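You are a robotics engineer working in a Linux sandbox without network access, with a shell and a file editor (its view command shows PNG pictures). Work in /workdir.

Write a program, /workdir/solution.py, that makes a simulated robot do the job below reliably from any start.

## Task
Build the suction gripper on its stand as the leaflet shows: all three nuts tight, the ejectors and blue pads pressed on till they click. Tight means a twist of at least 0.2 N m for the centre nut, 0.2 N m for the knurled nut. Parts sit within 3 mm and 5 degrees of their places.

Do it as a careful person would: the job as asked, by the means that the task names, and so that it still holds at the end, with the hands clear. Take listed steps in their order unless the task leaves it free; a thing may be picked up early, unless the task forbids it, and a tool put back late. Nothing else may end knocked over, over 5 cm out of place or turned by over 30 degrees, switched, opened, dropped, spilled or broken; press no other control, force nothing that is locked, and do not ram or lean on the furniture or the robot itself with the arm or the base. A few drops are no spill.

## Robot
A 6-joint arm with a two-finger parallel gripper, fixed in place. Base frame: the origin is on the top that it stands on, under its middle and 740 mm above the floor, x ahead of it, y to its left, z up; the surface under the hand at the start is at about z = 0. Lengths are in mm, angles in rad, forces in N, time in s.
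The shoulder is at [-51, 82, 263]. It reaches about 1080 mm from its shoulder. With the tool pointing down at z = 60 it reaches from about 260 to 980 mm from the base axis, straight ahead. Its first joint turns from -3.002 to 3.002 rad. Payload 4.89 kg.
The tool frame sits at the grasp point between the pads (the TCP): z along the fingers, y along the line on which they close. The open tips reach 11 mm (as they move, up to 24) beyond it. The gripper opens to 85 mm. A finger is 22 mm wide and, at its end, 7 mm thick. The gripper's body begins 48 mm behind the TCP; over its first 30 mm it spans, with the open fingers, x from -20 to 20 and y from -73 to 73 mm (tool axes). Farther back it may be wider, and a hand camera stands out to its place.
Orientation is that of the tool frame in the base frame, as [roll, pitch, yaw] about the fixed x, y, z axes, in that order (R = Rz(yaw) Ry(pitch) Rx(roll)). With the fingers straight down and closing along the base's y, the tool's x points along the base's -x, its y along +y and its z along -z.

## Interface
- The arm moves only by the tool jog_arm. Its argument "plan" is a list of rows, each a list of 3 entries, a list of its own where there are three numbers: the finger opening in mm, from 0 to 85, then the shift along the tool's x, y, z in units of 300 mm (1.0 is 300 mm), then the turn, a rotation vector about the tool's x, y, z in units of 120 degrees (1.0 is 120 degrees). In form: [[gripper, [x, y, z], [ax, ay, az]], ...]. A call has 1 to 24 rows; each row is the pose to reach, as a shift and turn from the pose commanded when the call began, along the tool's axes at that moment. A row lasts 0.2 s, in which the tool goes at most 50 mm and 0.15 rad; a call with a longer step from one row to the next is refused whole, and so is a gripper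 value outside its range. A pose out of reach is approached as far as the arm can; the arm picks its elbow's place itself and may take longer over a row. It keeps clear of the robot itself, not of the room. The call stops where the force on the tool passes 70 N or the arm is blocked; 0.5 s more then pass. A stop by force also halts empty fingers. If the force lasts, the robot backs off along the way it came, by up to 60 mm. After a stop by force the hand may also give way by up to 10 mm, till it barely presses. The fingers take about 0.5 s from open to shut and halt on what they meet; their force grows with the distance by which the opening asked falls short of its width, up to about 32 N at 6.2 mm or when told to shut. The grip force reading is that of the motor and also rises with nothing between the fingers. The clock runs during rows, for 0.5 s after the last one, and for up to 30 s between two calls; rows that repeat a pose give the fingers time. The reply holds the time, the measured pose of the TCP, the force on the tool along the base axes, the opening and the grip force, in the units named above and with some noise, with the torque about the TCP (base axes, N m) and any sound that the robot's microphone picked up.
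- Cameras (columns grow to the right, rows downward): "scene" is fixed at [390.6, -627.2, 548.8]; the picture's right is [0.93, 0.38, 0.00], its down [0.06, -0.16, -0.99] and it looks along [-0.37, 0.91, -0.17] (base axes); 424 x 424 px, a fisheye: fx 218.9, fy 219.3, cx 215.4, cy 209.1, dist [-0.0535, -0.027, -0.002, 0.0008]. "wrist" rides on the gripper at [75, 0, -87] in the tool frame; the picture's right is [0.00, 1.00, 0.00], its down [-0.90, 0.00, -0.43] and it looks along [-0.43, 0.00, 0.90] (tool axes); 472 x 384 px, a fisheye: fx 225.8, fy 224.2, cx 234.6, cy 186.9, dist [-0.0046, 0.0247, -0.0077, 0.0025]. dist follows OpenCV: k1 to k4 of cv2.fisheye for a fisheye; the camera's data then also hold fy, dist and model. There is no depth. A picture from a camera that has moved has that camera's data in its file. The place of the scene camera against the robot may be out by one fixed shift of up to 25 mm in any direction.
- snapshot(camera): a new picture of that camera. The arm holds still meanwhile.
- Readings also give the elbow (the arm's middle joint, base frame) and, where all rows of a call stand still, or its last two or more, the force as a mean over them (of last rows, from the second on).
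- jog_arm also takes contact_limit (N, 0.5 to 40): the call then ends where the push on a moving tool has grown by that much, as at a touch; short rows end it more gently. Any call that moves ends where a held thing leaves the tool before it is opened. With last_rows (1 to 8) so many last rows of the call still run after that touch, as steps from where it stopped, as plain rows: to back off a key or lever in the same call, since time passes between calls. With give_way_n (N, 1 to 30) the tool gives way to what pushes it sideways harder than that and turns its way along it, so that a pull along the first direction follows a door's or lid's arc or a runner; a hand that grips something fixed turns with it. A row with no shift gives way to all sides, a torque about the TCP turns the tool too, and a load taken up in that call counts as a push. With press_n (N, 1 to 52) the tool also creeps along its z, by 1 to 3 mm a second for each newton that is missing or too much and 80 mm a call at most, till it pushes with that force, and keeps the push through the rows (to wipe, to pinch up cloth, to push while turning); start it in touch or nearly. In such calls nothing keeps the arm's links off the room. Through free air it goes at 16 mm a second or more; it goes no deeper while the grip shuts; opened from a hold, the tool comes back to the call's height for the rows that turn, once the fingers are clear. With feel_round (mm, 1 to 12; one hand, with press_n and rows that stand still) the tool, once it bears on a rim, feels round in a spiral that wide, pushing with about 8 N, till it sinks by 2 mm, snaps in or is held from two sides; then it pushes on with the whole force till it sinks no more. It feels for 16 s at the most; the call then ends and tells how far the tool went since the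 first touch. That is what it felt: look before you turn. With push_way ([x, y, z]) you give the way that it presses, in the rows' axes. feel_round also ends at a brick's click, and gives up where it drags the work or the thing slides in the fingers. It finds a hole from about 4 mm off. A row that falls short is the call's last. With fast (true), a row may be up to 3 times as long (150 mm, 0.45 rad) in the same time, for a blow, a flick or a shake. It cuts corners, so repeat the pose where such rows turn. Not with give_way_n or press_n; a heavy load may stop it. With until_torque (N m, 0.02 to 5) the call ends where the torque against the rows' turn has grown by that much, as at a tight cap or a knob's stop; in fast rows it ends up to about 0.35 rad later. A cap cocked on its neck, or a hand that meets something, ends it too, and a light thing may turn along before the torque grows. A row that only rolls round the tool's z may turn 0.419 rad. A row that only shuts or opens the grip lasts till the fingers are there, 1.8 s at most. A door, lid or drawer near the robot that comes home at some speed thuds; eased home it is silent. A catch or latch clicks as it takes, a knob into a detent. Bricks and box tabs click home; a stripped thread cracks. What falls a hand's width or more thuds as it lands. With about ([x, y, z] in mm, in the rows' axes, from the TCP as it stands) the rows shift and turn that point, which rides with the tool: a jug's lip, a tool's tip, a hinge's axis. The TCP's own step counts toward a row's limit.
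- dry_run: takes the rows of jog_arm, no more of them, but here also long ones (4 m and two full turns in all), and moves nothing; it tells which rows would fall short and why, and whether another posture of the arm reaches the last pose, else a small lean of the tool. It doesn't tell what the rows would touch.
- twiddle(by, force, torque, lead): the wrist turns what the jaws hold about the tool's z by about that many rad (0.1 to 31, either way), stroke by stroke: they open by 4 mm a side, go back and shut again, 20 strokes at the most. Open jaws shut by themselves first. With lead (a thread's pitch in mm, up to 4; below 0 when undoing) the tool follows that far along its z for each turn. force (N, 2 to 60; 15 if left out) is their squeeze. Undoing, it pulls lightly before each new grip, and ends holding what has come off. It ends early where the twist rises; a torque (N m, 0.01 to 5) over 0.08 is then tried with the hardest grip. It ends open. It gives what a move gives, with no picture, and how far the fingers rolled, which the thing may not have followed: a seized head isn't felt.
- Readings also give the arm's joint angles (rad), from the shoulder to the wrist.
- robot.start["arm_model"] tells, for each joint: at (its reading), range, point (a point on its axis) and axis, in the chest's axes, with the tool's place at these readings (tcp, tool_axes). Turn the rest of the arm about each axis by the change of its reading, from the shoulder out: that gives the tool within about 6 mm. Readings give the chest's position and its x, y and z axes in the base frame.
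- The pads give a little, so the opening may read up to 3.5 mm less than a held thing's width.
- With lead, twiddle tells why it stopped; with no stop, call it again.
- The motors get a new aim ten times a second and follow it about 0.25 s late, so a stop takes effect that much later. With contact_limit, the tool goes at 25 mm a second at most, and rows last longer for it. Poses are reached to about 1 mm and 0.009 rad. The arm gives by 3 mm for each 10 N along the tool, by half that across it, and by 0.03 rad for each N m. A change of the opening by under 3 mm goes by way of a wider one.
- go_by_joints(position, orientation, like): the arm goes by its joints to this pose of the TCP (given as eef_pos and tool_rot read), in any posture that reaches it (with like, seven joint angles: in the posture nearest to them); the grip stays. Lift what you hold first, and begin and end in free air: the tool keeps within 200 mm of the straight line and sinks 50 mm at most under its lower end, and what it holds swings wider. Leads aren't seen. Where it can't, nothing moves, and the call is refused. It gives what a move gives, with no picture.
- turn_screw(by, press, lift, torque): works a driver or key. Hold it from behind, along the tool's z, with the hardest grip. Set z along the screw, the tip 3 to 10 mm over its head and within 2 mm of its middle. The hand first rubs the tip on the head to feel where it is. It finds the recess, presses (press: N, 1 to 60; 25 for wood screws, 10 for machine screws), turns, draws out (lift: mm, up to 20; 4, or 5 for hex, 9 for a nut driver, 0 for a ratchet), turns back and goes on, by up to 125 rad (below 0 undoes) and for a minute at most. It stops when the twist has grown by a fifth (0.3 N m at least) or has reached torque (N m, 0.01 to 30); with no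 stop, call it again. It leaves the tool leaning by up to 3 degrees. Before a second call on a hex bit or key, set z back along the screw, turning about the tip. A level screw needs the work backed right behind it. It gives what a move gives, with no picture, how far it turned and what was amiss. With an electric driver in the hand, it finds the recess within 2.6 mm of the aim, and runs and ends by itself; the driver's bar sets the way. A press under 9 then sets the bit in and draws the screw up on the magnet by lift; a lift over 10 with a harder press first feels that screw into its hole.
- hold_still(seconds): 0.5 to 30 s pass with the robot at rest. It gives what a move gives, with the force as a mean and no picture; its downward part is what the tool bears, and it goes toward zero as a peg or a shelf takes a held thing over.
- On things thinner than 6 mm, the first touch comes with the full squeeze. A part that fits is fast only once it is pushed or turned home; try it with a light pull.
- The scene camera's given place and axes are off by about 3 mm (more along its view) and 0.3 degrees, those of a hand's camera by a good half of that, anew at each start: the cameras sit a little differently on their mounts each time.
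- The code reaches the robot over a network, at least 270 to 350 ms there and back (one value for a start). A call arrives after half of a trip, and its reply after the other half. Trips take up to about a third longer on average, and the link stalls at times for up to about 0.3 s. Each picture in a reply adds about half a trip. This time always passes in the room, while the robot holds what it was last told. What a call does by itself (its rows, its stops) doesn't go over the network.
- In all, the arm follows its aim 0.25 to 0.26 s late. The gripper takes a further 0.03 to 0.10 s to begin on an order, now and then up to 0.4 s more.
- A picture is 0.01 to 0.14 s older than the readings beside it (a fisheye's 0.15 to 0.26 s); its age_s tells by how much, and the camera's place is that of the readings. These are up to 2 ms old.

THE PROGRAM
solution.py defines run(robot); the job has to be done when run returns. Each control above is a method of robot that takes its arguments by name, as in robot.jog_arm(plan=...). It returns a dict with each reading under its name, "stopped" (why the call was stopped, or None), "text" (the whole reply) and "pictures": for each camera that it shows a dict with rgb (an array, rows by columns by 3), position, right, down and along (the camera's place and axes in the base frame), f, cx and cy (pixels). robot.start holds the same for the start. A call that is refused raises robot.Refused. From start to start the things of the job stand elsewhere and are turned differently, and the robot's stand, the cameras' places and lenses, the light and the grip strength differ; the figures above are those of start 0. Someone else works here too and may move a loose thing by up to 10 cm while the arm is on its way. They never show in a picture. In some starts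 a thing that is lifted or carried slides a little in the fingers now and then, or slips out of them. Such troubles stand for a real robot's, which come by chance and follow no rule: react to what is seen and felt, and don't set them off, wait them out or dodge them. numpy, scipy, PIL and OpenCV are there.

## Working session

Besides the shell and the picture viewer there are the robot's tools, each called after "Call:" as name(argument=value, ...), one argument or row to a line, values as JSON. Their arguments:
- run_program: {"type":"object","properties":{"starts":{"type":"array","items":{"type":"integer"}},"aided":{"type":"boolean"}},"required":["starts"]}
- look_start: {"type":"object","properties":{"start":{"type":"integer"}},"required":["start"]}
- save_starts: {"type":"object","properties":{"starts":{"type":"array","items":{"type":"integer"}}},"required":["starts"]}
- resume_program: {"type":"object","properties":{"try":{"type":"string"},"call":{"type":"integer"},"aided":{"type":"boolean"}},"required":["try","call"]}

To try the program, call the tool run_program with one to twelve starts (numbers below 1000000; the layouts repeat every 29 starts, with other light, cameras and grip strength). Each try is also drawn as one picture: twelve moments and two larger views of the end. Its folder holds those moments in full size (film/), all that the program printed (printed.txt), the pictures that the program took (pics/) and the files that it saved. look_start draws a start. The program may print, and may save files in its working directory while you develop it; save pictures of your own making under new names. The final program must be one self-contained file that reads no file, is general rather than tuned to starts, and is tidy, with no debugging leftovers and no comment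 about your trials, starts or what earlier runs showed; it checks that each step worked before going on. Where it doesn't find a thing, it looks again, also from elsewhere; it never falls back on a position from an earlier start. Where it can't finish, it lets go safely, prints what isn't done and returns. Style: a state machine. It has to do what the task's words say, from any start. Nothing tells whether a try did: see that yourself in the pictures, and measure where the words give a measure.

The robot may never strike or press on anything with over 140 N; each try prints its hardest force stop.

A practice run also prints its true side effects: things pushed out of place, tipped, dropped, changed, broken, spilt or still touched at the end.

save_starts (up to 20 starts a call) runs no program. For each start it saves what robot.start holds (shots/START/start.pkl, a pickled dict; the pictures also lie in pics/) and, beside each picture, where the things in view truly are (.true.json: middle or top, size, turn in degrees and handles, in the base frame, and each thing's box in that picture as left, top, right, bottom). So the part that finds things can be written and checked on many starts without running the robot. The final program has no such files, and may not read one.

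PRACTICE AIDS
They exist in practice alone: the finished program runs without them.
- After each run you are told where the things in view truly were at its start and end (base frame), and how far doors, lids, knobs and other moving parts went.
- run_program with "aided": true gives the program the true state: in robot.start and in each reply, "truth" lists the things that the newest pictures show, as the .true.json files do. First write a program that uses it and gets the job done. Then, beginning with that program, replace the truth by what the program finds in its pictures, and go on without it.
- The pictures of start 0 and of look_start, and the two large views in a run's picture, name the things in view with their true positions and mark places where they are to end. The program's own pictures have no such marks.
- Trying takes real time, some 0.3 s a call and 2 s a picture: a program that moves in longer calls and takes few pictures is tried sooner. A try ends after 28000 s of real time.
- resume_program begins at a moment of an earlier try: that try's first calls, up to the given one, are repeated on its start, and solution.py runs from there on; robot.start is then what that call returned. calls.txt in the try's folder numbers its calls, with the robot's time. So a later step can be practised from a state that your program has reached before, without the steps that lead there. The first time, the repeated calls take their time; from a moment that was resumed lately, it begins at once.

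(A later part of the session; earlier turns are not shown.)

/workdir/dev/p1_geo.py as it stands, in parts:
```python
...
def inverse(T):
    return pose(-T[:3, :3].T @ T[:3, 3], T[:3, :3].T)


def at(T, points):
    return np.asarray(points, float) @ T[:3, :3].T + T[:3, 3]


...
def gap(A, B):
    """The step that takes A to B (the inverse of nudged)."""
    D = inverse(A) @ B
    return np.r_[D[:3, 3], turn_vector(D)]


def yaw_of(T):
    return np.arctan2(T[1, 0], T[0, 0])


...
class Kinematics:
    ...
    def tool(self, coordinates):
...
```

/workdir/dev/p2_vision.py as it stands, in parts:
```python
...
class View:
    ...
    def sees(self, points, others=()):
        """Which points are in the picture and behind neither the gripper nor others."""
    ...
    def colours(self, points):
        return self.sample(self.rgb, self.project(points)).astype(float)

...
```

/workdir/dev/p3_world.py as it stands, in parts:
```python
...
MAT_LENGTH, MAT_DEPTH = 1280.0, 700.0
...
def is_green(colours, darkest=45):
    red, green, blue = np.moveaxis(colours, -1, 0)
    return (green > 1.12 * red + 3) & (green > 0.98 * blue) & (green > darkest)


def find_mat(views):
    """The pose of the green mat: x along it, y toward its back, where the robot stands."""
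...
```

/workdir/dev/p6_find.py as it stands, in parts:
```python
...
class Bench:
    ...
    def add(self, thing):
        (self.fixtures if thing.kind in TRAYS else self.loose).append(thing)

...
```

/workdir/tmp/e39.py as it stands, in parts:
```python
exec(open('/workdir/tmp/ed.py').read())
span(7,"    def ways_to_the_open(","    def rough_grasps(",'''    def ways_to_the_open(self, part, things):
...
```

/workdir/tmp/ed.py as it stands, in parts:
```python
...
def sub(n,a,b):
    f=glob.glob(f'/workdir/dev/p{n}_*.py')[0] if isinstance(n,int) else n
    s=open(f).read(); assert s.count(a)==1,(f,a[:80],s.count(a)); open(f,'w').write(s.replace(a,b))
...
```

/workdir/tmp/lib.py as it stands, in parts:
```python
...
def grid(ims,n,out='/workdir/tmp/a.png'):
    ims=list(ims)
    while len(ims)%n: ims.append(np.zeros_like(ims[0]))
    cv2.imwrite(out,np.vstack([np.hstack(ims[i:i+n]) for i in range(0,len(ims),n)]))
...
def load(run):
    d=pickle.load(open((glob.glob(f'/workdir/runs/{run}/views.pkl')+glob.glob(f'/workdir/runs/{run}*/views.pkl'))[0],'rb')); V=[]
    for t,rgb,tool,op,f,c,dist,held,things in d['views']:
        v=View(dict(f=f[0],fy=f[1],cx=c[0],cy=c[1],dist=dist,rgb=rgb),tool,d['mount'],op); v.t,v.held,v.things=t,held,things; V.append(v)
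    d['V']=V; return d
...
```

```bash
cd /workdir && sed -n 296,420p dev/p8_job.py
```

```text
    def check_seat(self):
        """Looks whether a part that went astray has come to rest on the seat's pins."""
        seat, kind = self.seat, self.seat.kind
        seat.checked, T = seat.setbacks, self.seen_at_seat()
        if T is not None and not any(same_spot(t, kind, T, 17) for t in self.bench.loose):
            self.part, self.hand.snapped = Thing(kind.shape, T, kind), False
            self.mark_seated()
        return self.choose

    # ---- states: fetching a part

    def choose(self):
        """Picks the next seat, and the part to be moved for it."""
        bench = self.bench
        self.seat = next((seat for seat in self.seats if not seat.done), None)
        if self.seat is None:
            return self.finish
        if self.seat.part is not None:
            return self.fasten
        complete = not any(bench.missing(seat.kind) for seat in self.seats)
        if complete and not any(bench.missing(kind) for kind in TRAYS):
            self.hints = []
        parts = sorted((t for t in bench.loose if t.kind is self.seat.kind), key=lambda t: apart(t.T, self.seat.T))
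        if bench.open_doubts():
            return self.inspect
        if self.hints:
            return self.search
        if bench.missing(self.seat.kind) and self.seat.checked < self.seat.setbacks:
            return self.check_seat
        if self.seat.kind.joint == "rests" and not (complete or self.seat.sweeps):
            return self.search
        self.seat.moves, self.lane = self.seat.moves + 1, []
        self.seat.flipped = self.grasper.needs_flip(self.seat)
        if self.seat.moves > MOVES:
            return self.finish
        if not parts:
            covers = filter(may_cover, bench.loose)
            return self.pick if self.seat.sweeps and any(self.plan(t, True) for t in covers) else self.search
        early = (t for t in bench.loose if self.seat.kind.joint == "rests" and self.would_be_covered(t))
        if any(self.plan(t, True) for t in early) or any(self.plan(t, False) for t in parts) \
                or any(self.plan(other, True) for t in parts for other in self.in_the_way_of(t)):
            return self.pick
        self.part = parts[self.seat.setbacks % len(parts)]
        return self.drag_clear

    def would_be_covered(self, part):
        """Whether what is built before its turn would be in the way of the hand."""
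        ghosts, above = self.ghosts(part.kind), at(shift(z=75 - part.T[2, 3]) @ part.T, part.shape.skin)
        if self.arm.radius(part.T[:3, 3]) < 850 and not any(g.room(above, 45) < 0 for g in ghosts if g.kind.leans):
            return False
        with self.arm.posture(False):
            return self.grasper.best(part, self.bench.obstacles(self.bench.loose) + ghosts, limit=2.2) is None

    def in_the_way_of(self, part):
        """The loose parts that keep the hand from this one, or from a spot at which to take it anew."""
        loose, self.bench.loose, self.lane = self.bench.loose, [part], []
        planned = self.plan(part, False)
        self.bench.loose = loose
        if not planned:
            return []
        grasp, others = self.grasp, [t for t in loose if t is not part]
        places = [part.T] if grasp.square else [part.T, self.spot]
        points = np.vstack([gripper_points(grasp.opening), at(inverse(grasp.tool), part.shape.skin)])
        lying_there = Thing(part.shape, part.kind.settled(places[-1]))
        with self.arm.posture(grasp.flipped):
            rooms = [self.planner.rooms(T @ grasp.tool @ step, points, others)
                     for T in places for step in (np.eye(4), shift(z=-grasp.back), *grasp.way_out)]
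        rooms = np.min([room for room in rooms if room is not None]
                       + [[t.room(at(lying_there.T, part.shape.skin)) for t in others]], axis=0)
        self.lane = [lying_there] + [Thing(HAND_LANE, T @ grasp.tool) for T in places]
        return [others[i] for i in np.argsort(rooms) if rooms[i] < TRAVEL_ROOM + 1]

    def best_grasp(self, part, things, seat):
        """The best grasp with either posture of the wrist; only one in the seat's posture goes straight on."""
        wanted, best, limit = seat is not None and seat.flipped, None, np.inf
        near = self.arm.radius(part.T[:3, 3]) < (600 if wanted else 420)
        for flipped, suited in ((wanted, seat), (not wanted, None)):
            if near or not flipped:
                with self.arm.posture(flipped):
                    best = self.grasper.best(part, things, suited, self.shunned, limit) or best
            if best is not None:
                limit = best.cost - FLIP_COST - REGRASP_COST * (seat is not None)
        return best

    def plan(self, part, aside):
        """Settles on a grasp of the part; unless it goes straight on, there has to be a spot for it."""
        for _ in range(4):
            grasp = self.best_grasp(part, self.bench.obstacles([part]), None if aside else self.seat)
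            if grasp is None:
                break
            grasp.square &= not aside and grasp.flipped == self.seat.flipped
            with self.arm.posture(grasp.flipped):
                spot = None if grasp.square else self.free_spot(part, grasp, inverse(grasp.tool))
            if grasp.square or spot is not None:
                self.part, self.grasp, self.spot, self.aside = part, grasp, spot, aside
                return True
            self.shunned.append(part.T @ grasp.tool)
        return False

    def free_spot(self, part, grasp, held):
        flipped = self.seat.flipped and part.kind is self.seat.kind
        ghosts = self.ghosts(part.kind) + [part] * bool(may_cover(part)) + self.lane
        return self.grasper.free_spot(part, grasp, held, ghosts, self.bad_spots, flipped)

    def drag_clear(self):
        """Drags a part that can't be lifted as it lies into the open, and has it looked for anew."""
        hand, part = self.hand, self.part
        with self.arm.posture(False):
            drag = self.grasper.drag(part, self.shunned)
        if drag is None:
            self.forget(part)
            raise Setback(f"the {part.kind.name} can't be grasped")
        T, opening, way = drag
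        self.shunned.append(T)
        self.take_posture(False)
        hand.opening = opening
        self.travel(T @ shift(z=-DRAG_BACK))
        if not hand.feel(T, 6) or apart(hand.T, T) < 4:
            hand.grip(opening - 25)
            hand.feel(shift(*way + 2 * UP) @ T, 12)
            hand.feel(shift(z=-14) @ hand.aim, 3)
            hand.grip(opening)
            part.T = shift(*(hand.T - T)[:2, 3]) @ part.T
        hand.line(hand.aim @ shift(z=-DRAG_BACK), 12)
        self.rise(35)
```

```bash
cd /workdir && cat dev/p3_world.py; cat tmp/lib.py; cat tmp/ed.py
```

```text
# --------------------------------------------------------- obstacles and ways

class Thing:
    """A shape in its place, with the latest views that show it there."""

    def __init__(self, shape, T, kind=None, views=()):
        self.shape, self.T, self.kind, self.views = shape, T, kind, list(views)

    def room(self, centres, radii=0.0, cap=40.0):
        """The least distance between this thing and those spheres, up to the cap."""
        solid = self.shape.solid
        local = self.T[:3, :3].T @ (centres.T - self.T[:3, 3:])
        near = np.maximum(solid.low[:, None] - local, local - solid.high[:, None]).max(0) - radii < cap
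        if not near.any():
            return cap
        return min(cap, (solid.distances(local[:, near].T).min(0) - (radii + np.zeros(len(near)))[near]).min())


def blockers(things):
    return [(thing.shape.solid, thing.T) for thing in things]


def hidden_share(points, eye, others):
    return np.any([solid.hides(at(inverse(T), points), at(inverse(T), eye)) for solid, T in others], axis=0).mean()


def is_inside(point, others):
    return any(solid.distances(at(inverse(T), point[None])).min() < 0 for solid, T in others)


WRIST_SPHERES = np.array([(0, 0, -95, 39), (0, 0, -130, 40), (0, 0, -170, 42), (0, 0, -210, 44),
                          (0, 0, -260, 46), (80, 0, -100, 26), (48, 0, -120, 24)], float)
CASINGS = np.array([-17, 8, 21, 3, 3])              # from the upper arm on, how far each link stands out of its spheres
STRIDES = np.array([500, 1, 1, 250, 250, 100])      # mm that a unit of each of the arm's coordinates counts for


def spacing(spheres, others):
    return (np.linalg.norm(spheres[:, None, :3] - others[:, :3], axis=2) - spheres[:, 3:] - others[:, 3]).min()


class Planner:
    """Finds ways on which the arm and the points that ride on the tool touch nothing."""

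    def __init__(self, kinematics, home):
        self.arm, self.home = kinematics, kinematics.coordinates(home)

    def body(self, T, points):
        """Spheres that cover the arm at this pose and the places of the points,
        or None if it is out of reach or brings the robot too near to itself."""
        q = self.arm.joints(T)
        if q is None:
            return None
        links = self.arm.spheres(q)
        trunk, forearm, wrist = links[:3].reshape(-1, 4), links[4], links[5:].reshape(-1, 4)
        head = np.c_[at(T, WRIST_SPHERES[:, :3]), WRIST_SPHERES[:, 3]]
        load = np.c_[at(T, points), np.zeros(len(points))]
        hand = np.vstack([head, load[::len(load) // 120 + 1]])
        if spacing(hand, trunk) < 28 or spacing(wrist, trunk) < 15 or spacing(hand, forearm) < 24:
            return None
        links[2:, :, 3] += CASINGS[:, None]
        return np.vstack([*links[2:], head + (0, 0, 0, 3)]), load[:, :3]

    def each_room(self, T, body, things, caps):
        spheres, load = body
        size = np.sqrt(((load - T[:3, 3]) ** 2).sum(1).max(initial=0))
        for thing, cap in zip(things, caps):
            room = thing.room(spheres[:, :3], spheres[:, 3], cap)
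            if len(load) and apart(thing.T, T) < size + thing.shape.solid.radius + cap:
                room = thing.room(load, cap=room)
            yield room

    def rooms(self, T, points, things):
        body = self.body(T, points)
        return None if body is None else np.array(list(self.each_room(T, body, things, itertools.repeat(40.0))))

    def free(self, T, points, things, least):
        """Whether the pose is in reach, with that much room (one figure, or one for each thing)."""
        body, least = self.body(T, points), np.broadcast_to(least, len(things))
        return body is not None and all(room >= cap for room, cap in zip(self.each_room(T, body, things, least), least))

    def on_leg(self, a, b, share):
        """The pose that far from a to b.  The wrist goes straight, but not near the base."""
        c = a + share * (b - a)
        chord = (1 - share) * a[1] * heading(a[0]) + share * b[1] * heading(b[0])
        c[1] = max(np.linalg.norm(chord), min(c[1], 400))
        return self.arm.tool(c)

    def leg(self, a, b, step=45.0):
        """Poses from a (left out) to b, both given as the arm's coordinates."""
        count = 1
        while True:
            poses = [self.on_leg(a, b, share) for share in np.linspace(0, 1, count + 1)]
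            steps = np.array([gap(A, B) for A, B in zip(poses, poses[1:])])
            need = (np.linalg.norm(steps.reshape(-1, 2, 3), axis=2) * (1, 320)).max() / step
            if need <= 1:
                return poses[1:]
            count = int(count * need) + 1

    def way(self, A, B, points, things, hazard=None):
        """Poses that lead from A to B, with a halt at each corner, or None.
        With a load the way is slower, and hazard tells for a pose how bad a drop from there would be."""
        a, b = self.arm.coordinates(A), self.arm.coordinates(B)
        end = self.rooms(B, points, things)
        if end is None or a is None or end.min() < -5:
            return None
        begin = self.rooms(A, points, things)
        least = np.minimum(15, np.minimum(end, end if begin is None else begin) - 2)

        def clear(c, d, steps=(60, 15)):
            poses = (T for step in steps for T in self.leg(c, d, step))
            return all(self.free(T, points, things, least) for T in poses if begin is not None or apart(T, A) > 60)

        safest = self.safest_routes(a, b, clear, hazard) if hazard else ()
        for route in itertools.chain(safest, self.routes(a, b), self.grown_routes(a, b, clear)):
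            stops, pace = [a, *route, b], 30 if hazard else 45
            legs = [(c, d) for c, d in zip(stops, stops[1:]) if np.abs(c - d).max() > 1e-6]
            if all(clear(c, d, [step]) for step in (60, 15) for c, d in legs):
                return [T for c, d in legs for T in self.leg(c, d, pace) + [self.arm.tool(d)]][:-2] + [B]
        return None

    def safest_routes(self, a, b, clear, hazard):
        """The route through a grid of poses between the ends on which the hazard adds up to least."""
        (A, B), nodes = map(self.arm.tool, (a, b)), [a, b]
        for T, share, pull, height in itertools.product((A, B), (0, 0.35, 0.7, 1), (0, 110), (80, 130, 180, 230)):
            place = (A + share * (B - A))[:3, 3]
            node = self.arm.coordinates(pose((*(place - pull * unit(place * (1, 1, 0)))[:2], height), T[:3, :3]))
            if node is not None and clear(node, node, [60]):
                nodes.append(node)
        nodes, hazards = np.array(nodes), np.array([hazard(self.arm.tool(node)) for node in nodes])
        costs = (np.linalg.norm((nodes[:, None] - nodes) * STRIDES, axis=2) + 50) * (hazards[:, None] + hazards)
        passable = functools.cache(lambda i, j: clear(nodes[i], nodes[j]))
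        for _ in range(80):
            onward, path = dijkstra(costs, indices=1, return_predecessors=True)[1], [0]
            while onward[path[-1]] >= 0:
                path.append(onward[path[-1]])
            blocked = next((leg for leg in zip(path, path[1:]) if not passable(*leg)), None)
            if blocked is None:
                yield nodes[path[1:-1]]
                return
            costs[blocked] = costs[blocked[::-1]] = np.inf

    def routes(self, a, b):
        """The plain routes, lowest first."""
        def raised(c, height, reach):
            via = c.copy()
            via[2] = max(height, c[2])
            via[1] = np.clip(c[1], reach, 700 - 1.5 * via[2] if self.arm.flipped else 860 - 0.3 * via[2])
            return via

        yield []
        for reach, height in itertools.product((0, 330, 430), (100, 160, 220, 300)):
            up_a, up_b = raised(a, height, reach), raised(b, height, reach)
            yield from ([up_a, up_b], [up_a, np.r_[up_a[:3], up_b[3:]], up_b], [up_a, np.r_[up_b[:3], up_a[3:]], up_b])

    def grown_routes(self, a, b, clear):
        """A route found by growing a tree of random steps from each end till the two meet."""
        random, trees = np.random.default_rng(0), ([[a]], [[b]])
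        for i in range(240):
            tree, other = trees[i % 2], trees[1 - i % 2]
            branch = tree[random.integers(len(tree))]
            pull = self.arm.coordinates(self.arm.tool(branch[-1]) @ shift(z=-60)) if i < 6 else None
            node = branch[-1] + (random.normal(size=6) + (0, 0, 0.7, 0, 0, 0)) * 60 / STRIDES if pull is None else pull
            if not clear(branch[-1], node):
                continue
            tree.append(branch + [node])
            nearest = min(other, key=lambda nodes: np.linalg.norm((nodes[-1] - node) * STRIDES))
            for route in itertools.islice(self.routes(node, nearest[-1]), 0, 13, 6):
                stops = [node, *route, nearest[-1]]
                if all(clear(c, d, [60]) for c, d in zip(stops, stops[1:])):
                    yield (branch + stops + nearest[-2::-1])[::-1 if i % 2 else 1][1:-1]


# ------------------------------------------------------------------ the bench

MAT_LENGTH, MAT_DEPTH = 1280.0, 700.0
MAT = Shape([block(MAT_LENGTH / 2, MAT_DEPTH / 2, -40, 0)]).rim(0, MAT_LENGTH / 2, MAT_DEPTH / 2, GREEN)


def is_green(colours, darkest=45):
    red, green, blue = np.moveaxis(colours, -1, 0)
    return (green > 1.12 * red + 3) & (green > 0.98 * blue) & (green > darkest)


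def find_mat(views):
    """The pose of the green mat: x along it, y toward its back, where the robot stands."""
    cell, count = 10.0, 300
    steps = (np.arange(count) - (count - 1) / 2) * cell
    points = np.stack([*np.meshgrid(steps, steps), np.zeros((count, count))], -1).reshape(-1, 3)
    green, seen = np.zeros((2, len(points)), bool)
    for view in views:
        near = np.flatnonzero(np.linalg.norm(points - view.eye, axis=1) < 2.6 * view.eye[2])
        near = near[view.sees(points[near])]
        seen[near] = True
        green[near] |= is_green(view.colours(points[near]))
    votes = np.where(green, 1.0, -0.4 * seen).reshape(count, count).astype(np.float32)
    best = (-np.inf,)
    for degrees in np.arange(0, 180, 1.5):
        matrix = cv2.getRotationMatrix2D(((count - 1) / 2,) * 2, degrees, 1)
        sums = cv2.boxFilter(cv2.warpAffine(votes, matrix, (count, count)), -1,
                             (int(MAT_LENGTH / cell), int(MAT_DEPTH / cell)), normalize=False)
        _, score, _, (column, row) = cv2.minMaxLoc(sums + 0.02 * cv2.blur(sums, (121, 1)))     # centres a tie
        best = max(best, (score, np.radians(degrees), steps[column] - cell / 2, steps[row] - cell / 2))
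    score, yaw, x, y = best
    T = level((0, 0, 0), yaw) @ shift(x, y)
    if at(inverse(T), (0, 0, 0))[1] < 0:
        T = T @ spin(z=PI)
    return fit(MAT, T, views, spread=(30, 30, 0.1, 1e-4, 1e-4, 0.03), reaches=(8, 5, 3))[0], score


PANEL = Shape([(-MAT_LENGTH / 2 - 20, MAT_DEPTH / 2 - 5, 0, MAT_LENGTH / 2 + 20, MAT_DEPTH / 2 + 80, 720)])
ROBOT_STAND = Shape([(-150, -235, 76, 150, 140, 100)], [(0, 0, 0, 76, 132), (-100, -180, 100, 1300, 45)])
SLOPE = np.array([0, 0.451, 0.892])
LEAFLET, LEAFLET_ZONE = (Shape([(-half, 0.506 * z + 1, 0, half, 195, z + 19) for z in range(0, 266, 19)])
                         for half in (212, 320))
LEAFLET.line((-210, 0, 0), (210, 0, 0), -SLOPE, (1, 0, 0))
for end in (-1, 1):
    LEAFLET.line((210 * end, 0, 0), (210 * end, 0, 0) + 200 * SLOPE, (end, 0, 0), (1, 0, 0))


def find_leaflet(mat, views):
    """The pose of the leaflet's lower edge, which stands on the back half of the mat."""
    across, rising = np.linspace(-190, 190, 12), np.linspace(10, 70, 4)
    inside = [(x, 0, 0) + 14 * SLOPE for x in across] + [(x, 0, 0) + s * SLOPE for x in (-198, 198) for s in rising]
    outside = [(x, -12, 0) for x in across] + [(x, 0, 0) + s * SLOPE for x in (-222, 222) for s in rising]
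    points, signs = np.array(inside + outside), np.repeat([-1, 1], len(inside))
    poses = [mat @ level((x, y, 0), yaw) for x in range(-300, 301, 10) for y in range(-20, 221, 10)
             for yaw in np.arange(-0.35, 0.36, 0.04)]
    points = np.array([at(T, points) for T in poses])
    scores = sum(((is_green(view.colours(points)) - 0.5) * view.sees(points) * signs).mean(1)
                 for view in views) / len(views)
    T = poses[scores.argmax()]
    board = Shape([(-200, 100, 0, 200, 195, 1)])
    board.tops = LEAFLET.tops
    return fit(board, T, views, spread=(20, 20, 0.1, 1e-4, 1e-4, 0.05), reaches=(6, 4, 2))
import sys,pickle,glob,os,json
exec(''.join(open(f).read() for f in sorted(glob.glob('/workdir/dev/p[1-8]_*.py'))))
np.set_printoptions(precision=2,suppress=True,linewidth=170)
_a=np.arctan2(0.431,0.9023); NOM=pose([75,0,-87.25],np.array([[0,1,0],[-np.cos(_a),0,-np.sin(_a)],[-np.sin(_a),0,np.cos(_a)]]).T)
RUNS=sorted([r.split('/')[-2] for r in glob.glob('/workdir/runs/01[012]*/survey.pkl')],key=lambda s:int(s.split('start')[1]))
def draw(view,items,S=4,half=(70,60),centre=None,others=()):
    c=view.project(items[0][1][:3,3] if centre is None else np.array(centre,float)); x0=int(c[0]-half[0]); y0=int(c[1]-half[1])
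    M=np.array([[S,0,-(x0-0.5)*S-0.5],[0,S,-(y0-0.5)*S-0.5]],float)
    im=cv2.warpAffine(view.rgb[:,:,::-1].copy(),M,(int(2*half[0]*S),int(2*half[1]*S)),flags=cv2.INTER_CUBIC)
    for shape,T in items:
        o=Outline(shape,T,view,others).search(1.5); m=o.misses(T) if len(o.points) else []
        for p,w,e in zip(o.pixels,o.weights,m):
            q=M@[p[0],p[1],1]
            cv2.circle(im,(int(q[0]*16),int(q[1]*16)),18,(0,255,255) if (w>0.25 and abs(e)<0.8) else (255,0,255),-1,cv2.LINE_AA,4)
    return im
def grid(ims,n,out='/workdir/tmp/a.png'):
    ims=list(ims)
    while len(ims)%n: ims.append(np.zeros_like(ims[0]))
    cv2.imwrite(out,np.vstack([np.hstack(ims[i:i+n]) for i in range(0,len(ims),n)]))
def survey(run):
    d=pickle.load(open(f'/workdir/runs/{run}/survey.pkl','rb'))
    d['views']=[View(pic,given_pose(pic)@inverse(NOM),NOM,w) for tag,pic,tool,w in d['log']]; return d
def tri(obs):
    A=np.zeros((3,3));b=np.zeros(3)
    for v,uv in obs:
        d=v.rays(uv); M=np.eye(3)-np.outer(d,d); A+=M; b+=M@v.eye
    P=np.linalg.solve(A,b)
    return P,[round(float(np.linalg.norm(v.project(P)-uv)),1) for v,uv in obs]
def ortho(v,T,w,h,res,z=0):
    xs=np.arange(-w/2,w/2+1e-6,res); ys=-np.arange(-h/2,h/2+1e-6,res)
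    P=at(T,np.stack([*np.meshgrid(xs,ys),np.full((len(ys),len(xs)),z)],-1))
    return v.colours(P)[:,:,::-1].astype(np.uint8).copy()
KIND={k.name:k for k in FINDING_ORDER+[STANDS]}
def load(run):
    d=pickle.load(open((glob.glob(f'/workdir/runs/{run}/views.pkl')+glob.glob(f'/workdir/runs/{run}*/views.pkl'))[0],'rb')); V=[]
    for t,rgb,tool,op,f,c,dist,held,things in d['views']:
        v=View(dict(f=f[0],fy=f[1],cx=c[0],cy=c[1],dist=dist,rgb=rgb),tool,d['mount'],op); v.t,v.held,v.things=t,held,things; V.append(v)
    d['V']=V; return d
def label(im,t): cv2.putText(im,str(t),(4,16),0,0.55,(0,0,255),2); return im
def raw(v,P,S=4,half=(50,45)): return draw(v,[],S,half,P)
def bench_at(d,i,drop=None):
    b=Bench(d['mat']); b.unknown=[]; b.furniture.append(Thing(LEAFLET,d['leaflet']))
    st=[T for n,T in d['V'][i].things if n=='stand'][0]
    for n,T in d['V'][i].things:
        k=KIND[n]
        if drop is not None and np.linalg.norm(T[:3,3]-drop)<25 and k.faces: continue
        (b.fixtures if not k.faces else b.built if T[2,3]>45 and np.linalg.norm(at(inverse(st),T[:3,3])[:2]/(160,70))<1.3 else b.loose).append(Thing(k.shape,T,k))
    return b
def track(d,name,P=None,R=150):
    last=None
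    for i,tr in enumerate(d['truths']):
        cur=sorted((tuple(t['centre']),t['tilt']) for t in tr or [] if name in t['name'] and (P is None or np.linalg.norm(np.array(t['centre'])-P)<R))
        if cur and cur!=last: print(i,d['V'][i].t,cur); last=cur
import types,time
def job_at(d,i,drop=None):
    J=Job.__new__(Job); J.arm=Kinematics(d['start']); b=J.bench=bench_at(d,i,drop)
    J.planner=Planner(J.arm,pose(at(b.mat,(0,-150,250)),FLIP[:3,:3]))
    J.home=level(at(b.mat,(0,-170,330)),yaw_of(b.mat)-PI/2)@FLIP
    J.hand=types.SimpleNamespace(mount=d['mount'],aim=J.home,T=J.home,width=85,opening=85,reply={'joint angles':[0]*7,'time_s':0})
    J.grasper=Grasper(J.planner,b,J.hand); J.seats=leaflet_order([t for t in b.fixtures if t.kind is STANDS][0]); J.hints=[];J.missed=[];J.shunned=[];J.bad_spots=[];J.lane=[];J.held=None;J.setbacks=0
    for s in J.seats:
        for t in b.built:
            if t.kind is s.kind and apart(t.T,s.goal)<8: s.part=t; s.done=True
    J.seat=next((s for s in J.seats if not s.done),None)
    return J
def show(g,p): return g and 'cost %.1f sq %d flip %d open %d back %d worldlean %d tip %s'%(g.cost,g.square,g.flipped,g.opening,g.back,np.degrees(PI-tilt_of(p.T@g.tool)),at(g.tool,(0,0,tip_reach(g.width))))
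def load2(run):
    """views of a clean run from its pics; the survey is redone"""
    R=f'/workdir/runs/{run}'; times={int(l.split()[0]):float(l.split()[1]) for l in open(R+'/calls.txt')}; times[0]=0; V=[]
    for f in sorted(glob.glob(R+'/pics/*_wrist.json'),key=lambda f:int(f.split('/')[-1].split('_')[0])):
        p=json.load(open(f)); p['rgb']=cv2.imread(f[:-4]+'png')[:,:,::-1].copy(); v=View(p,given_pose(p)@inverse(NOM),NOM,85); v.n=int(f.split('/')[-1].split('_')[0]); V.append(v)
    snaps=[0]+[float(l.split()[1]) for l in open(R+'/calls.txt') if 'snapshot' in l]
    for v,t in zip(V,snaps): v.t=t
    c=f'/workdir/tmp/{run}.pkl'
    if not os.path.exists(c):
        mat=find_mat(V[:3])[0]; b=Bench(mat); L=find_leaflet(mat,[V[3]])[0]
        t0=float(open(R+'/printed.txt').read().split()[0]); S=[v for v in V[4:] if v.t<=t0+0.5]; views,close=S[:-6],S[-6:]
        L=find_leaflet(mat,best_views(L[:3,3],views,5))[0]; b.furniture.append(Thing(LEAFLET,L))
        chart,tries=Chart(mat,views,blockers(b.furniture)),[]
        for seed in itertools.islice(chart.patches(STANDS.paint,STANDS.height,STANDS.half,0),6): tries+=[b.identify(STANDS,seed,[v]) for v in best_views(seed[:3,3],views,2)]
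        T=max(tries,key=lambda p:p[1])[0]; mount,T,share=calibrate(STAND,T,close+best_views(at(T,40*UP),views,4),NOM)
        for v in V: v.remount(mount)
        b.fixtures.append(Thing(STAND,T,STANDS)); b.detect(S)
        pickle.dump(dict(mat=mat,leaflet=L,mount=mount,things=[(t.kind.name,t.T) for t in b.things()+b.doubts],n=len(b.things())),open(c,'wb'))
    d=pickle.load(open(c,'rb'))
    for v in V: v.remount(d['mount']); v.things=d['things'][:d['n']]
    d['V']=V; s=f"/workdir/shots/{run.split('start')[1]}/start.pkl"
    if os.path.exists(s): d['start']=pickle.load(open(s,'rb'))
    return d
def during(d,a,b): return [v for v in d['V'] if a<=v.t<=b]
def sheet(views,n=4,S=0.7): grid([label(cv2.resize(v.rgb[:,:,::-1].copy(),None,fx=S,fy=S,interpolation=cv2.INTER_AREA if S<1 else cv2.INTER_CUBIC),'%.0f'%v.t) for v in views],n)
def built_to(J,n):
    b=J.bench
    for s in J.seats[:n]:
        s.done=True; s.part=Thing(s.kind.shape,s.T,s.kind); b.built.append(s.part)
    J.seat=J.seats[n]
import glob
def sub(n,a,b):
    f=glob.glob(f'/workdir/dev/p{n}_*.py')[0] if isinstance(n,int) else n
    s=open(f).read(); assert s.count(a)==1,(f,a[:80],s.count(a)); open(f,'w').write(s.replace(a,b))
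def span(n,a,z,b):
    f=glob.glob(f'/workdir/dev/p{n}_*.py')[0]
    s=open(f).read(); assert s.count(a)==1,(f,a,s.count(a)); i=s.index(a); j=s.index(z,i+1) if z else len(s); open(f,'w').write(s[:i]+b+s[j:])
```

```bash
cd /workdir && cat > tmp/fm.py <<'E'
exec(open('/workdir/tmp/lib.py').read())
d=load('034_start884'); V=d['V']
for v in V[:10]: print(v.t, v.eye, v.tool[:3,3])
print(d['mat'])
def votes_of(views):
    cell, count = 10.0, 300
    steps = (np.arange(count) - (count - 1) / 2) * cell
    points = np.stack([*np.meshgrid(steps, steps), np.zeros((count, count))], -1).reshape(-1, 3)
    green, seen = np.zeros((2, len(points)), bool)
    for view in views:
        near = np.flatnonzero(np.linalg.norm(points - view.eye, axis=1) < 2.6 * view.eye[2])
        near = near[view.sees(points[near])]
        seen[near] = True
        green[near] |= is_green(view.colours(points[near]))
    im=np.zeros((count*count,3),np.uint8); im[seen]=(0,0,160); im[green]=(0,200,0); im=im.reshape(count,count,3).copy()
    for T,c in ((d['mat'],(255,255,255)),(find_mat(views)[0],(255,0,0))):
        P=at(T,np.array([(-640,-350,0),(640,-350,0),(640,350,0),(-640,350,0)]))[:,:2]/10+149.5
        cv2.polylines(im,[P.astype(np.int32)],True,c)
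    return cv2.resize(im,(472,384))
grid([v.rgb[:,:,::-1] for v in V[:3]]+[votes_of(V[:3]),votes_of(V[:5]),votes_of(V[3:6])],3)
E
OMP_NUM_THREADS=1 python3 tmp/fm.py; head -20 runs/034_start884/printed.txt
```

```text
3.8 [201.64 415.22 346.91] [170.81 348.26 258.22]
12.6 [210.32 284.88 346.57] [171.63 348.16 258.26]
18.2 [244.83 421.71 382.07] [182.72 381.9  293.43]
26.3 [117.7  392.27 384.4 ] [184.08 374.35 291.81]
33.5 [651.03 129.16 420.62] [598.06 180.84 332.17]
43.4 [411.44  86.53 277.93] [328.2   45.33 209.57]
46.6 [565.82 241.53 278.06] [483.07 200.36 209.09]
58.1 [699.65 396.09 291.5 ] [611.98 375.67 219.4 ]
60.4 [795.5  537.68 315.58] [723.52 521.1  227.01]
63.4 [895.15 574.72 315.71] [835.23 587.57 218.01]
[[  0.71  -0.71   0.   478.5 ]
 [  0.71   0.71  -0.   300.57]
 [  0.     0.     1.     0.07]
 [  0.     0.     0.     1.  ]]
15 find_bench: there is no free way
203 INJECT pad at [86. 82. 49.]
208 put_aside: the pad slipped out of the fingers
630 pick: the fingers didn't close on the pad plate
the gripper is built
```

View /workdir/tmp/a.png

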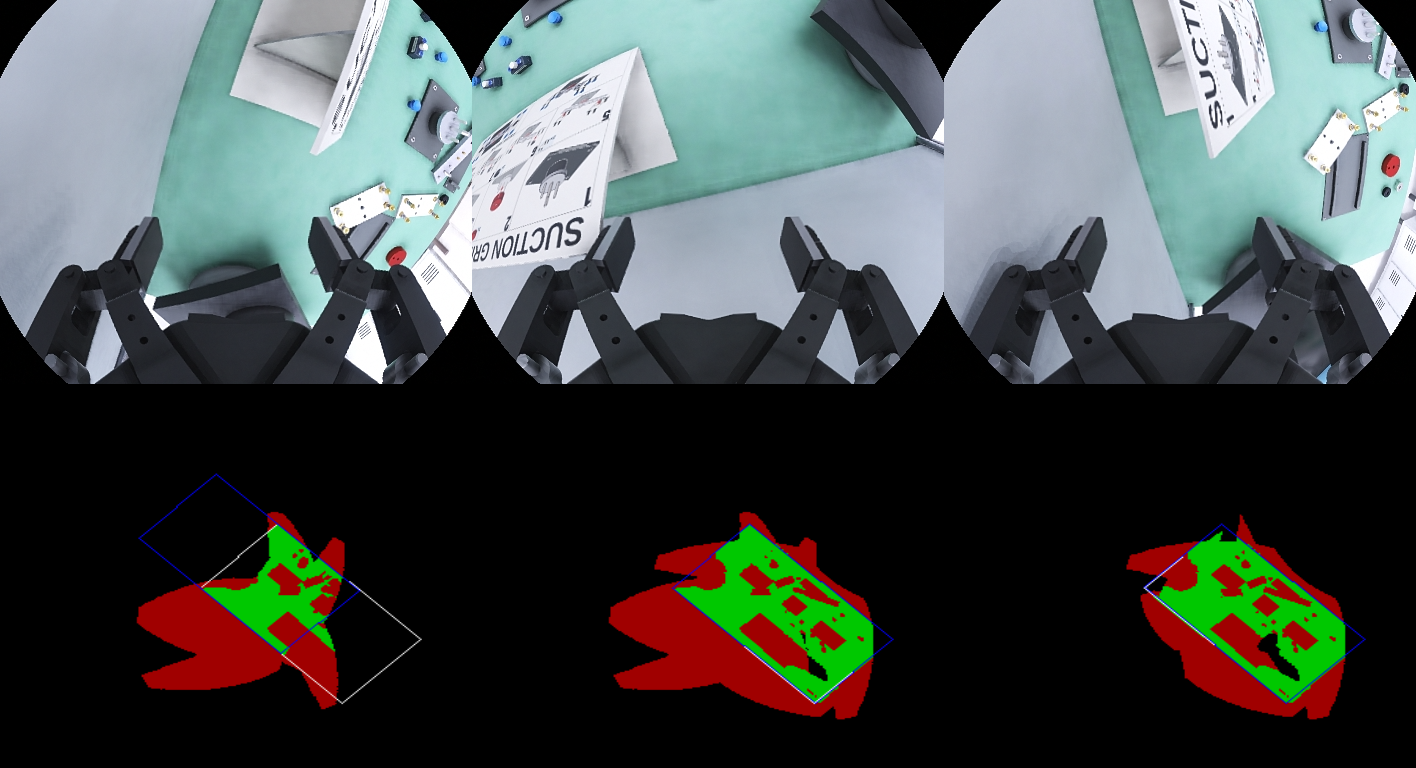

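```bash
cd /workdir && cat > tmp/fm2.py <<'E'
exec(open('/workdir/tmp/lib.py').read())
out=[]
for r in sorted(glob.glob('/workdir/runs/0[23]*/views.pkl')):
    run=r.split('/')[-2]
    try: d=pickle.load(open(r,'rb'))
    except Exception as e: continue
    n=int(run.split('start')[1])
    out.append((n%29,n,tuple(np.round(at(inverse(d['mat']),(0,0,0))[:2])),round(np.degrees(yaw_of(d['mat']))),tuple(np.round(at(inverse(d['mat']),d['views'][0][2][:3,3])))))
seen=set()
for o in sorted(out):
    if o[1] not in seen: seen.add(o[1]); print(o[0],o[1],[int(x) for x in o[2]],o[3],[int(x) for x in o[4]])
E
OMP_NUM_THREADS=1 python3 tmp/fm2.py | head -70
```

```text
0 870 [-548, 68] 44 [-106, 174, 332]
1 871 [-496, 177] 90 [-244, -279, 347]
2 872 [-549, 177] 90 [-8, -62, 349]
3 583 [-542, 180] 90 [-107, -59, 380]
4 874 [-490, 181] 90 [-149, -299, 344]
5 875 [-560, 123] 45 [30, 186, 303]
6 876 [-506, 82] 46 [118, 48, 283]
7 877 [-507, 124] 45 [-63, 230, 355]
8 588 [-460, 124] 89 [77, -214, 358]
9 879 [-556, 126] 45 [-54, -41, 287]
10 880 [-550, 123] 45 [-119, -125, 352]
11 11 [-498, 174] 90 [-58, -26, 359]
11 591 [-493, 177] 90 [-326, -331, 325]
12 592 [-547, 126] 44 [-351, -291, 317]
13 593 [-554, 126] 45 [-129, 269, 469]
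14 884 [-551, 125] 45 [-184, 251, 258]
15 885 [-549, 126] 45 [-140, -186, 334]
16 886 [-508, 76] 45 [7, -67, 354]
17 597 [-500, 177] 90 [26, -17, 345]
19 19 [-547, 126] 44 [-348, -326, 372]
19 599 [-546, 127] 45 [-284, -223, 322]
20 20 [-509, 75] 45 [-34, -115, 377]
20 600 [-497, 96] 45 [-247, -501, 331]
21 21 [-502, 119] 44 [-50, 5, 289]
22 22 [-490, 180] 90 [-314, -281, 367]
24 604 [-540, 131] 45 [-294, -331, 325]
25 25 [-504, 74] 45 [-6, 225, 388]
25 605 [-504, 72] 45 [43, 140, 386]
26 606 [-503, 176] 90 [33, 55, 386]
28 608 [-506, 124] 45 [129, -87, 337]
```

```bash
cd /workdir && cat > tmp/e.py <<'E'
exec(open('/workdir/tmp/ed.py').read())
sub(3,"""cv2.minMaxLoc(sums + 0.02 * cv2.blur(sums, (121, 1)))     # centres a tie""","""cv2.minMaxLoc(sums - ((np.abs(steps) - 0.4 * MAT_LENGTH) / cell) ** 2)""")
sub(3,'''"""The pose of the green mat: x along it, y toward its back, where the robot stands."""''','''"""The pose of the green mat: x along it, y toward its back.  The robot stands near a back corner."""''')
E
python3 tmp/e.py; cat > tmp/fm3.py <<'E'
exec(open('/workdir/tmp/lib.py').read())
seen=set()
for r in sorted(glob.glob('/workdir/runs/0[23]*/views.pkl'))[::-1]:
    run=r.split('/')[-2]; n=int(run.split('start')[1])
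    if n in seen: continue
    try: d=load(run)
    except Exception as e: continue
    seen.add(n); V=d['V']
    V3=[v for v in V if np.linalg.norm(v.tool[:3,3]-V[0].tool[:3,3])<10][:3]
    T,s=find_mat(V3); T2,s2=find_mat(V[:len(V3)+1])
    print(n%29,n,len(V3),gap(d['mat'],T)[[0,1,5]],int(s),gap(d['mat'],T2)[[0,1,5]])
E
OMP_NUM_THREADS=1 python3 tmp/fm3.py | head -70
```

```text
16 886 2 [-6.67  0.64 -0.01] 3230 [-7.32 -3.13  0.  ]
15 885 2 [-6.7 -0.3  0. ] 3469 [-3.92 -0.27  0.  ]
14 884 2 [ -93.52 -125.79   -0.43] 1444 [-119.13 -128.7    -0.37]
10 880 2 [ 0.53 -1.07  0.  ] 3983 [ 2.78 -2.01  0.01]
9 879 2 [-10.53 -47.34  -0.11] 2295 [-5.78 -3.53 -0.  ]
7 877 2 [-7.08  0.36  0.  ] 2698 [-6.46 -1.43  0.01]
6 876 2 [-5.86 -0.77  0.01] 2689 [-7.13 -5.   -0.01]
5 875 2 [-7.32 -1.81  0.02] 2581 [-11.18  -6.     0.  ]
4 874 2 [ 7.18 -2.78 -0.01] 2630 [ 5.29 -2.14 -0.  ]
2 872 2 [-39.03  -0.56   0.  ] 2458 [-1.79 -1.68  0.  ]
1 871 2 [-2.72 -2.3   0.  ] 2437 [-2.01 -1.42  0.  ]
0 870 2 [-1.84  0.98 -0.  ] 2693 [ 1.54 -1.6  -0.01]
28 608 2 [ -5.62 -10.28   0.02] 2923 [-4.57 -4.11  0.01]
26 606 2 [-8.46  0.88  0.01] 3422 [-7.2  -1.42  0.01]
25 605 2 [-0.53  1.56 -0.  ] 3009 [-0.1  -6.52  0.  ]
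24 604 2 [ 3.15 -3.07 -0.01] 2596 [ 3.95 -0.88 -0.  ]
20 600 2 [-1.64  1.9  -0.  ] 1296 [ 0.94  1.69 -0.  ]
19 599 2 [-0.49 -0.98  0.  ] 2948 [ 1.2  -0.62  0.  ]
17 597 2 [-8.44 -2.14  0.  ] 2722 [-3.76 -3.26 -0.  ]
13 593 2 [-7.43 -0.89  0.  ] 3321 [-7.36 -2.56  0.  ]
12 592 2 [-2.36 -0.18  0.01] 2215 [-1.13  0.93  0.01]
11 591 2 [-1.25 -3.8  -0.  ] 2218 [-0.3  -3.15  0.  ]
8 588 2 [51.16 -1.41  0.01] 2197 [-10.1   -2.12   0.01]
3 583 2 [4.15 3.53 0.  ] 2513 [6.41 2.62 0.  ]
25 25 2 [-8.19 -1.19  0.  ] 2929 [-8.65 -4.54  0.  ]
22 22 2 [ 3.02 -0.31 -0.  ] 2320 [ 5.81 -0.62 -0.  ]
21 21 2 [ 2.81 -1.85 -0.01] 2675 [-0.82 -4.39  0.01]
20 20 2 [-7.29  1.93  0.  ] 3447 [-7.88  0.3   0.01]
19 19 2 [-2.17  0.99  0.01] 2903 [-1.75  2.82  0.01]
11 11 2 [12.86 -1.26  0.01] 2709 [ 0.05 -2.73  0.  ]
```

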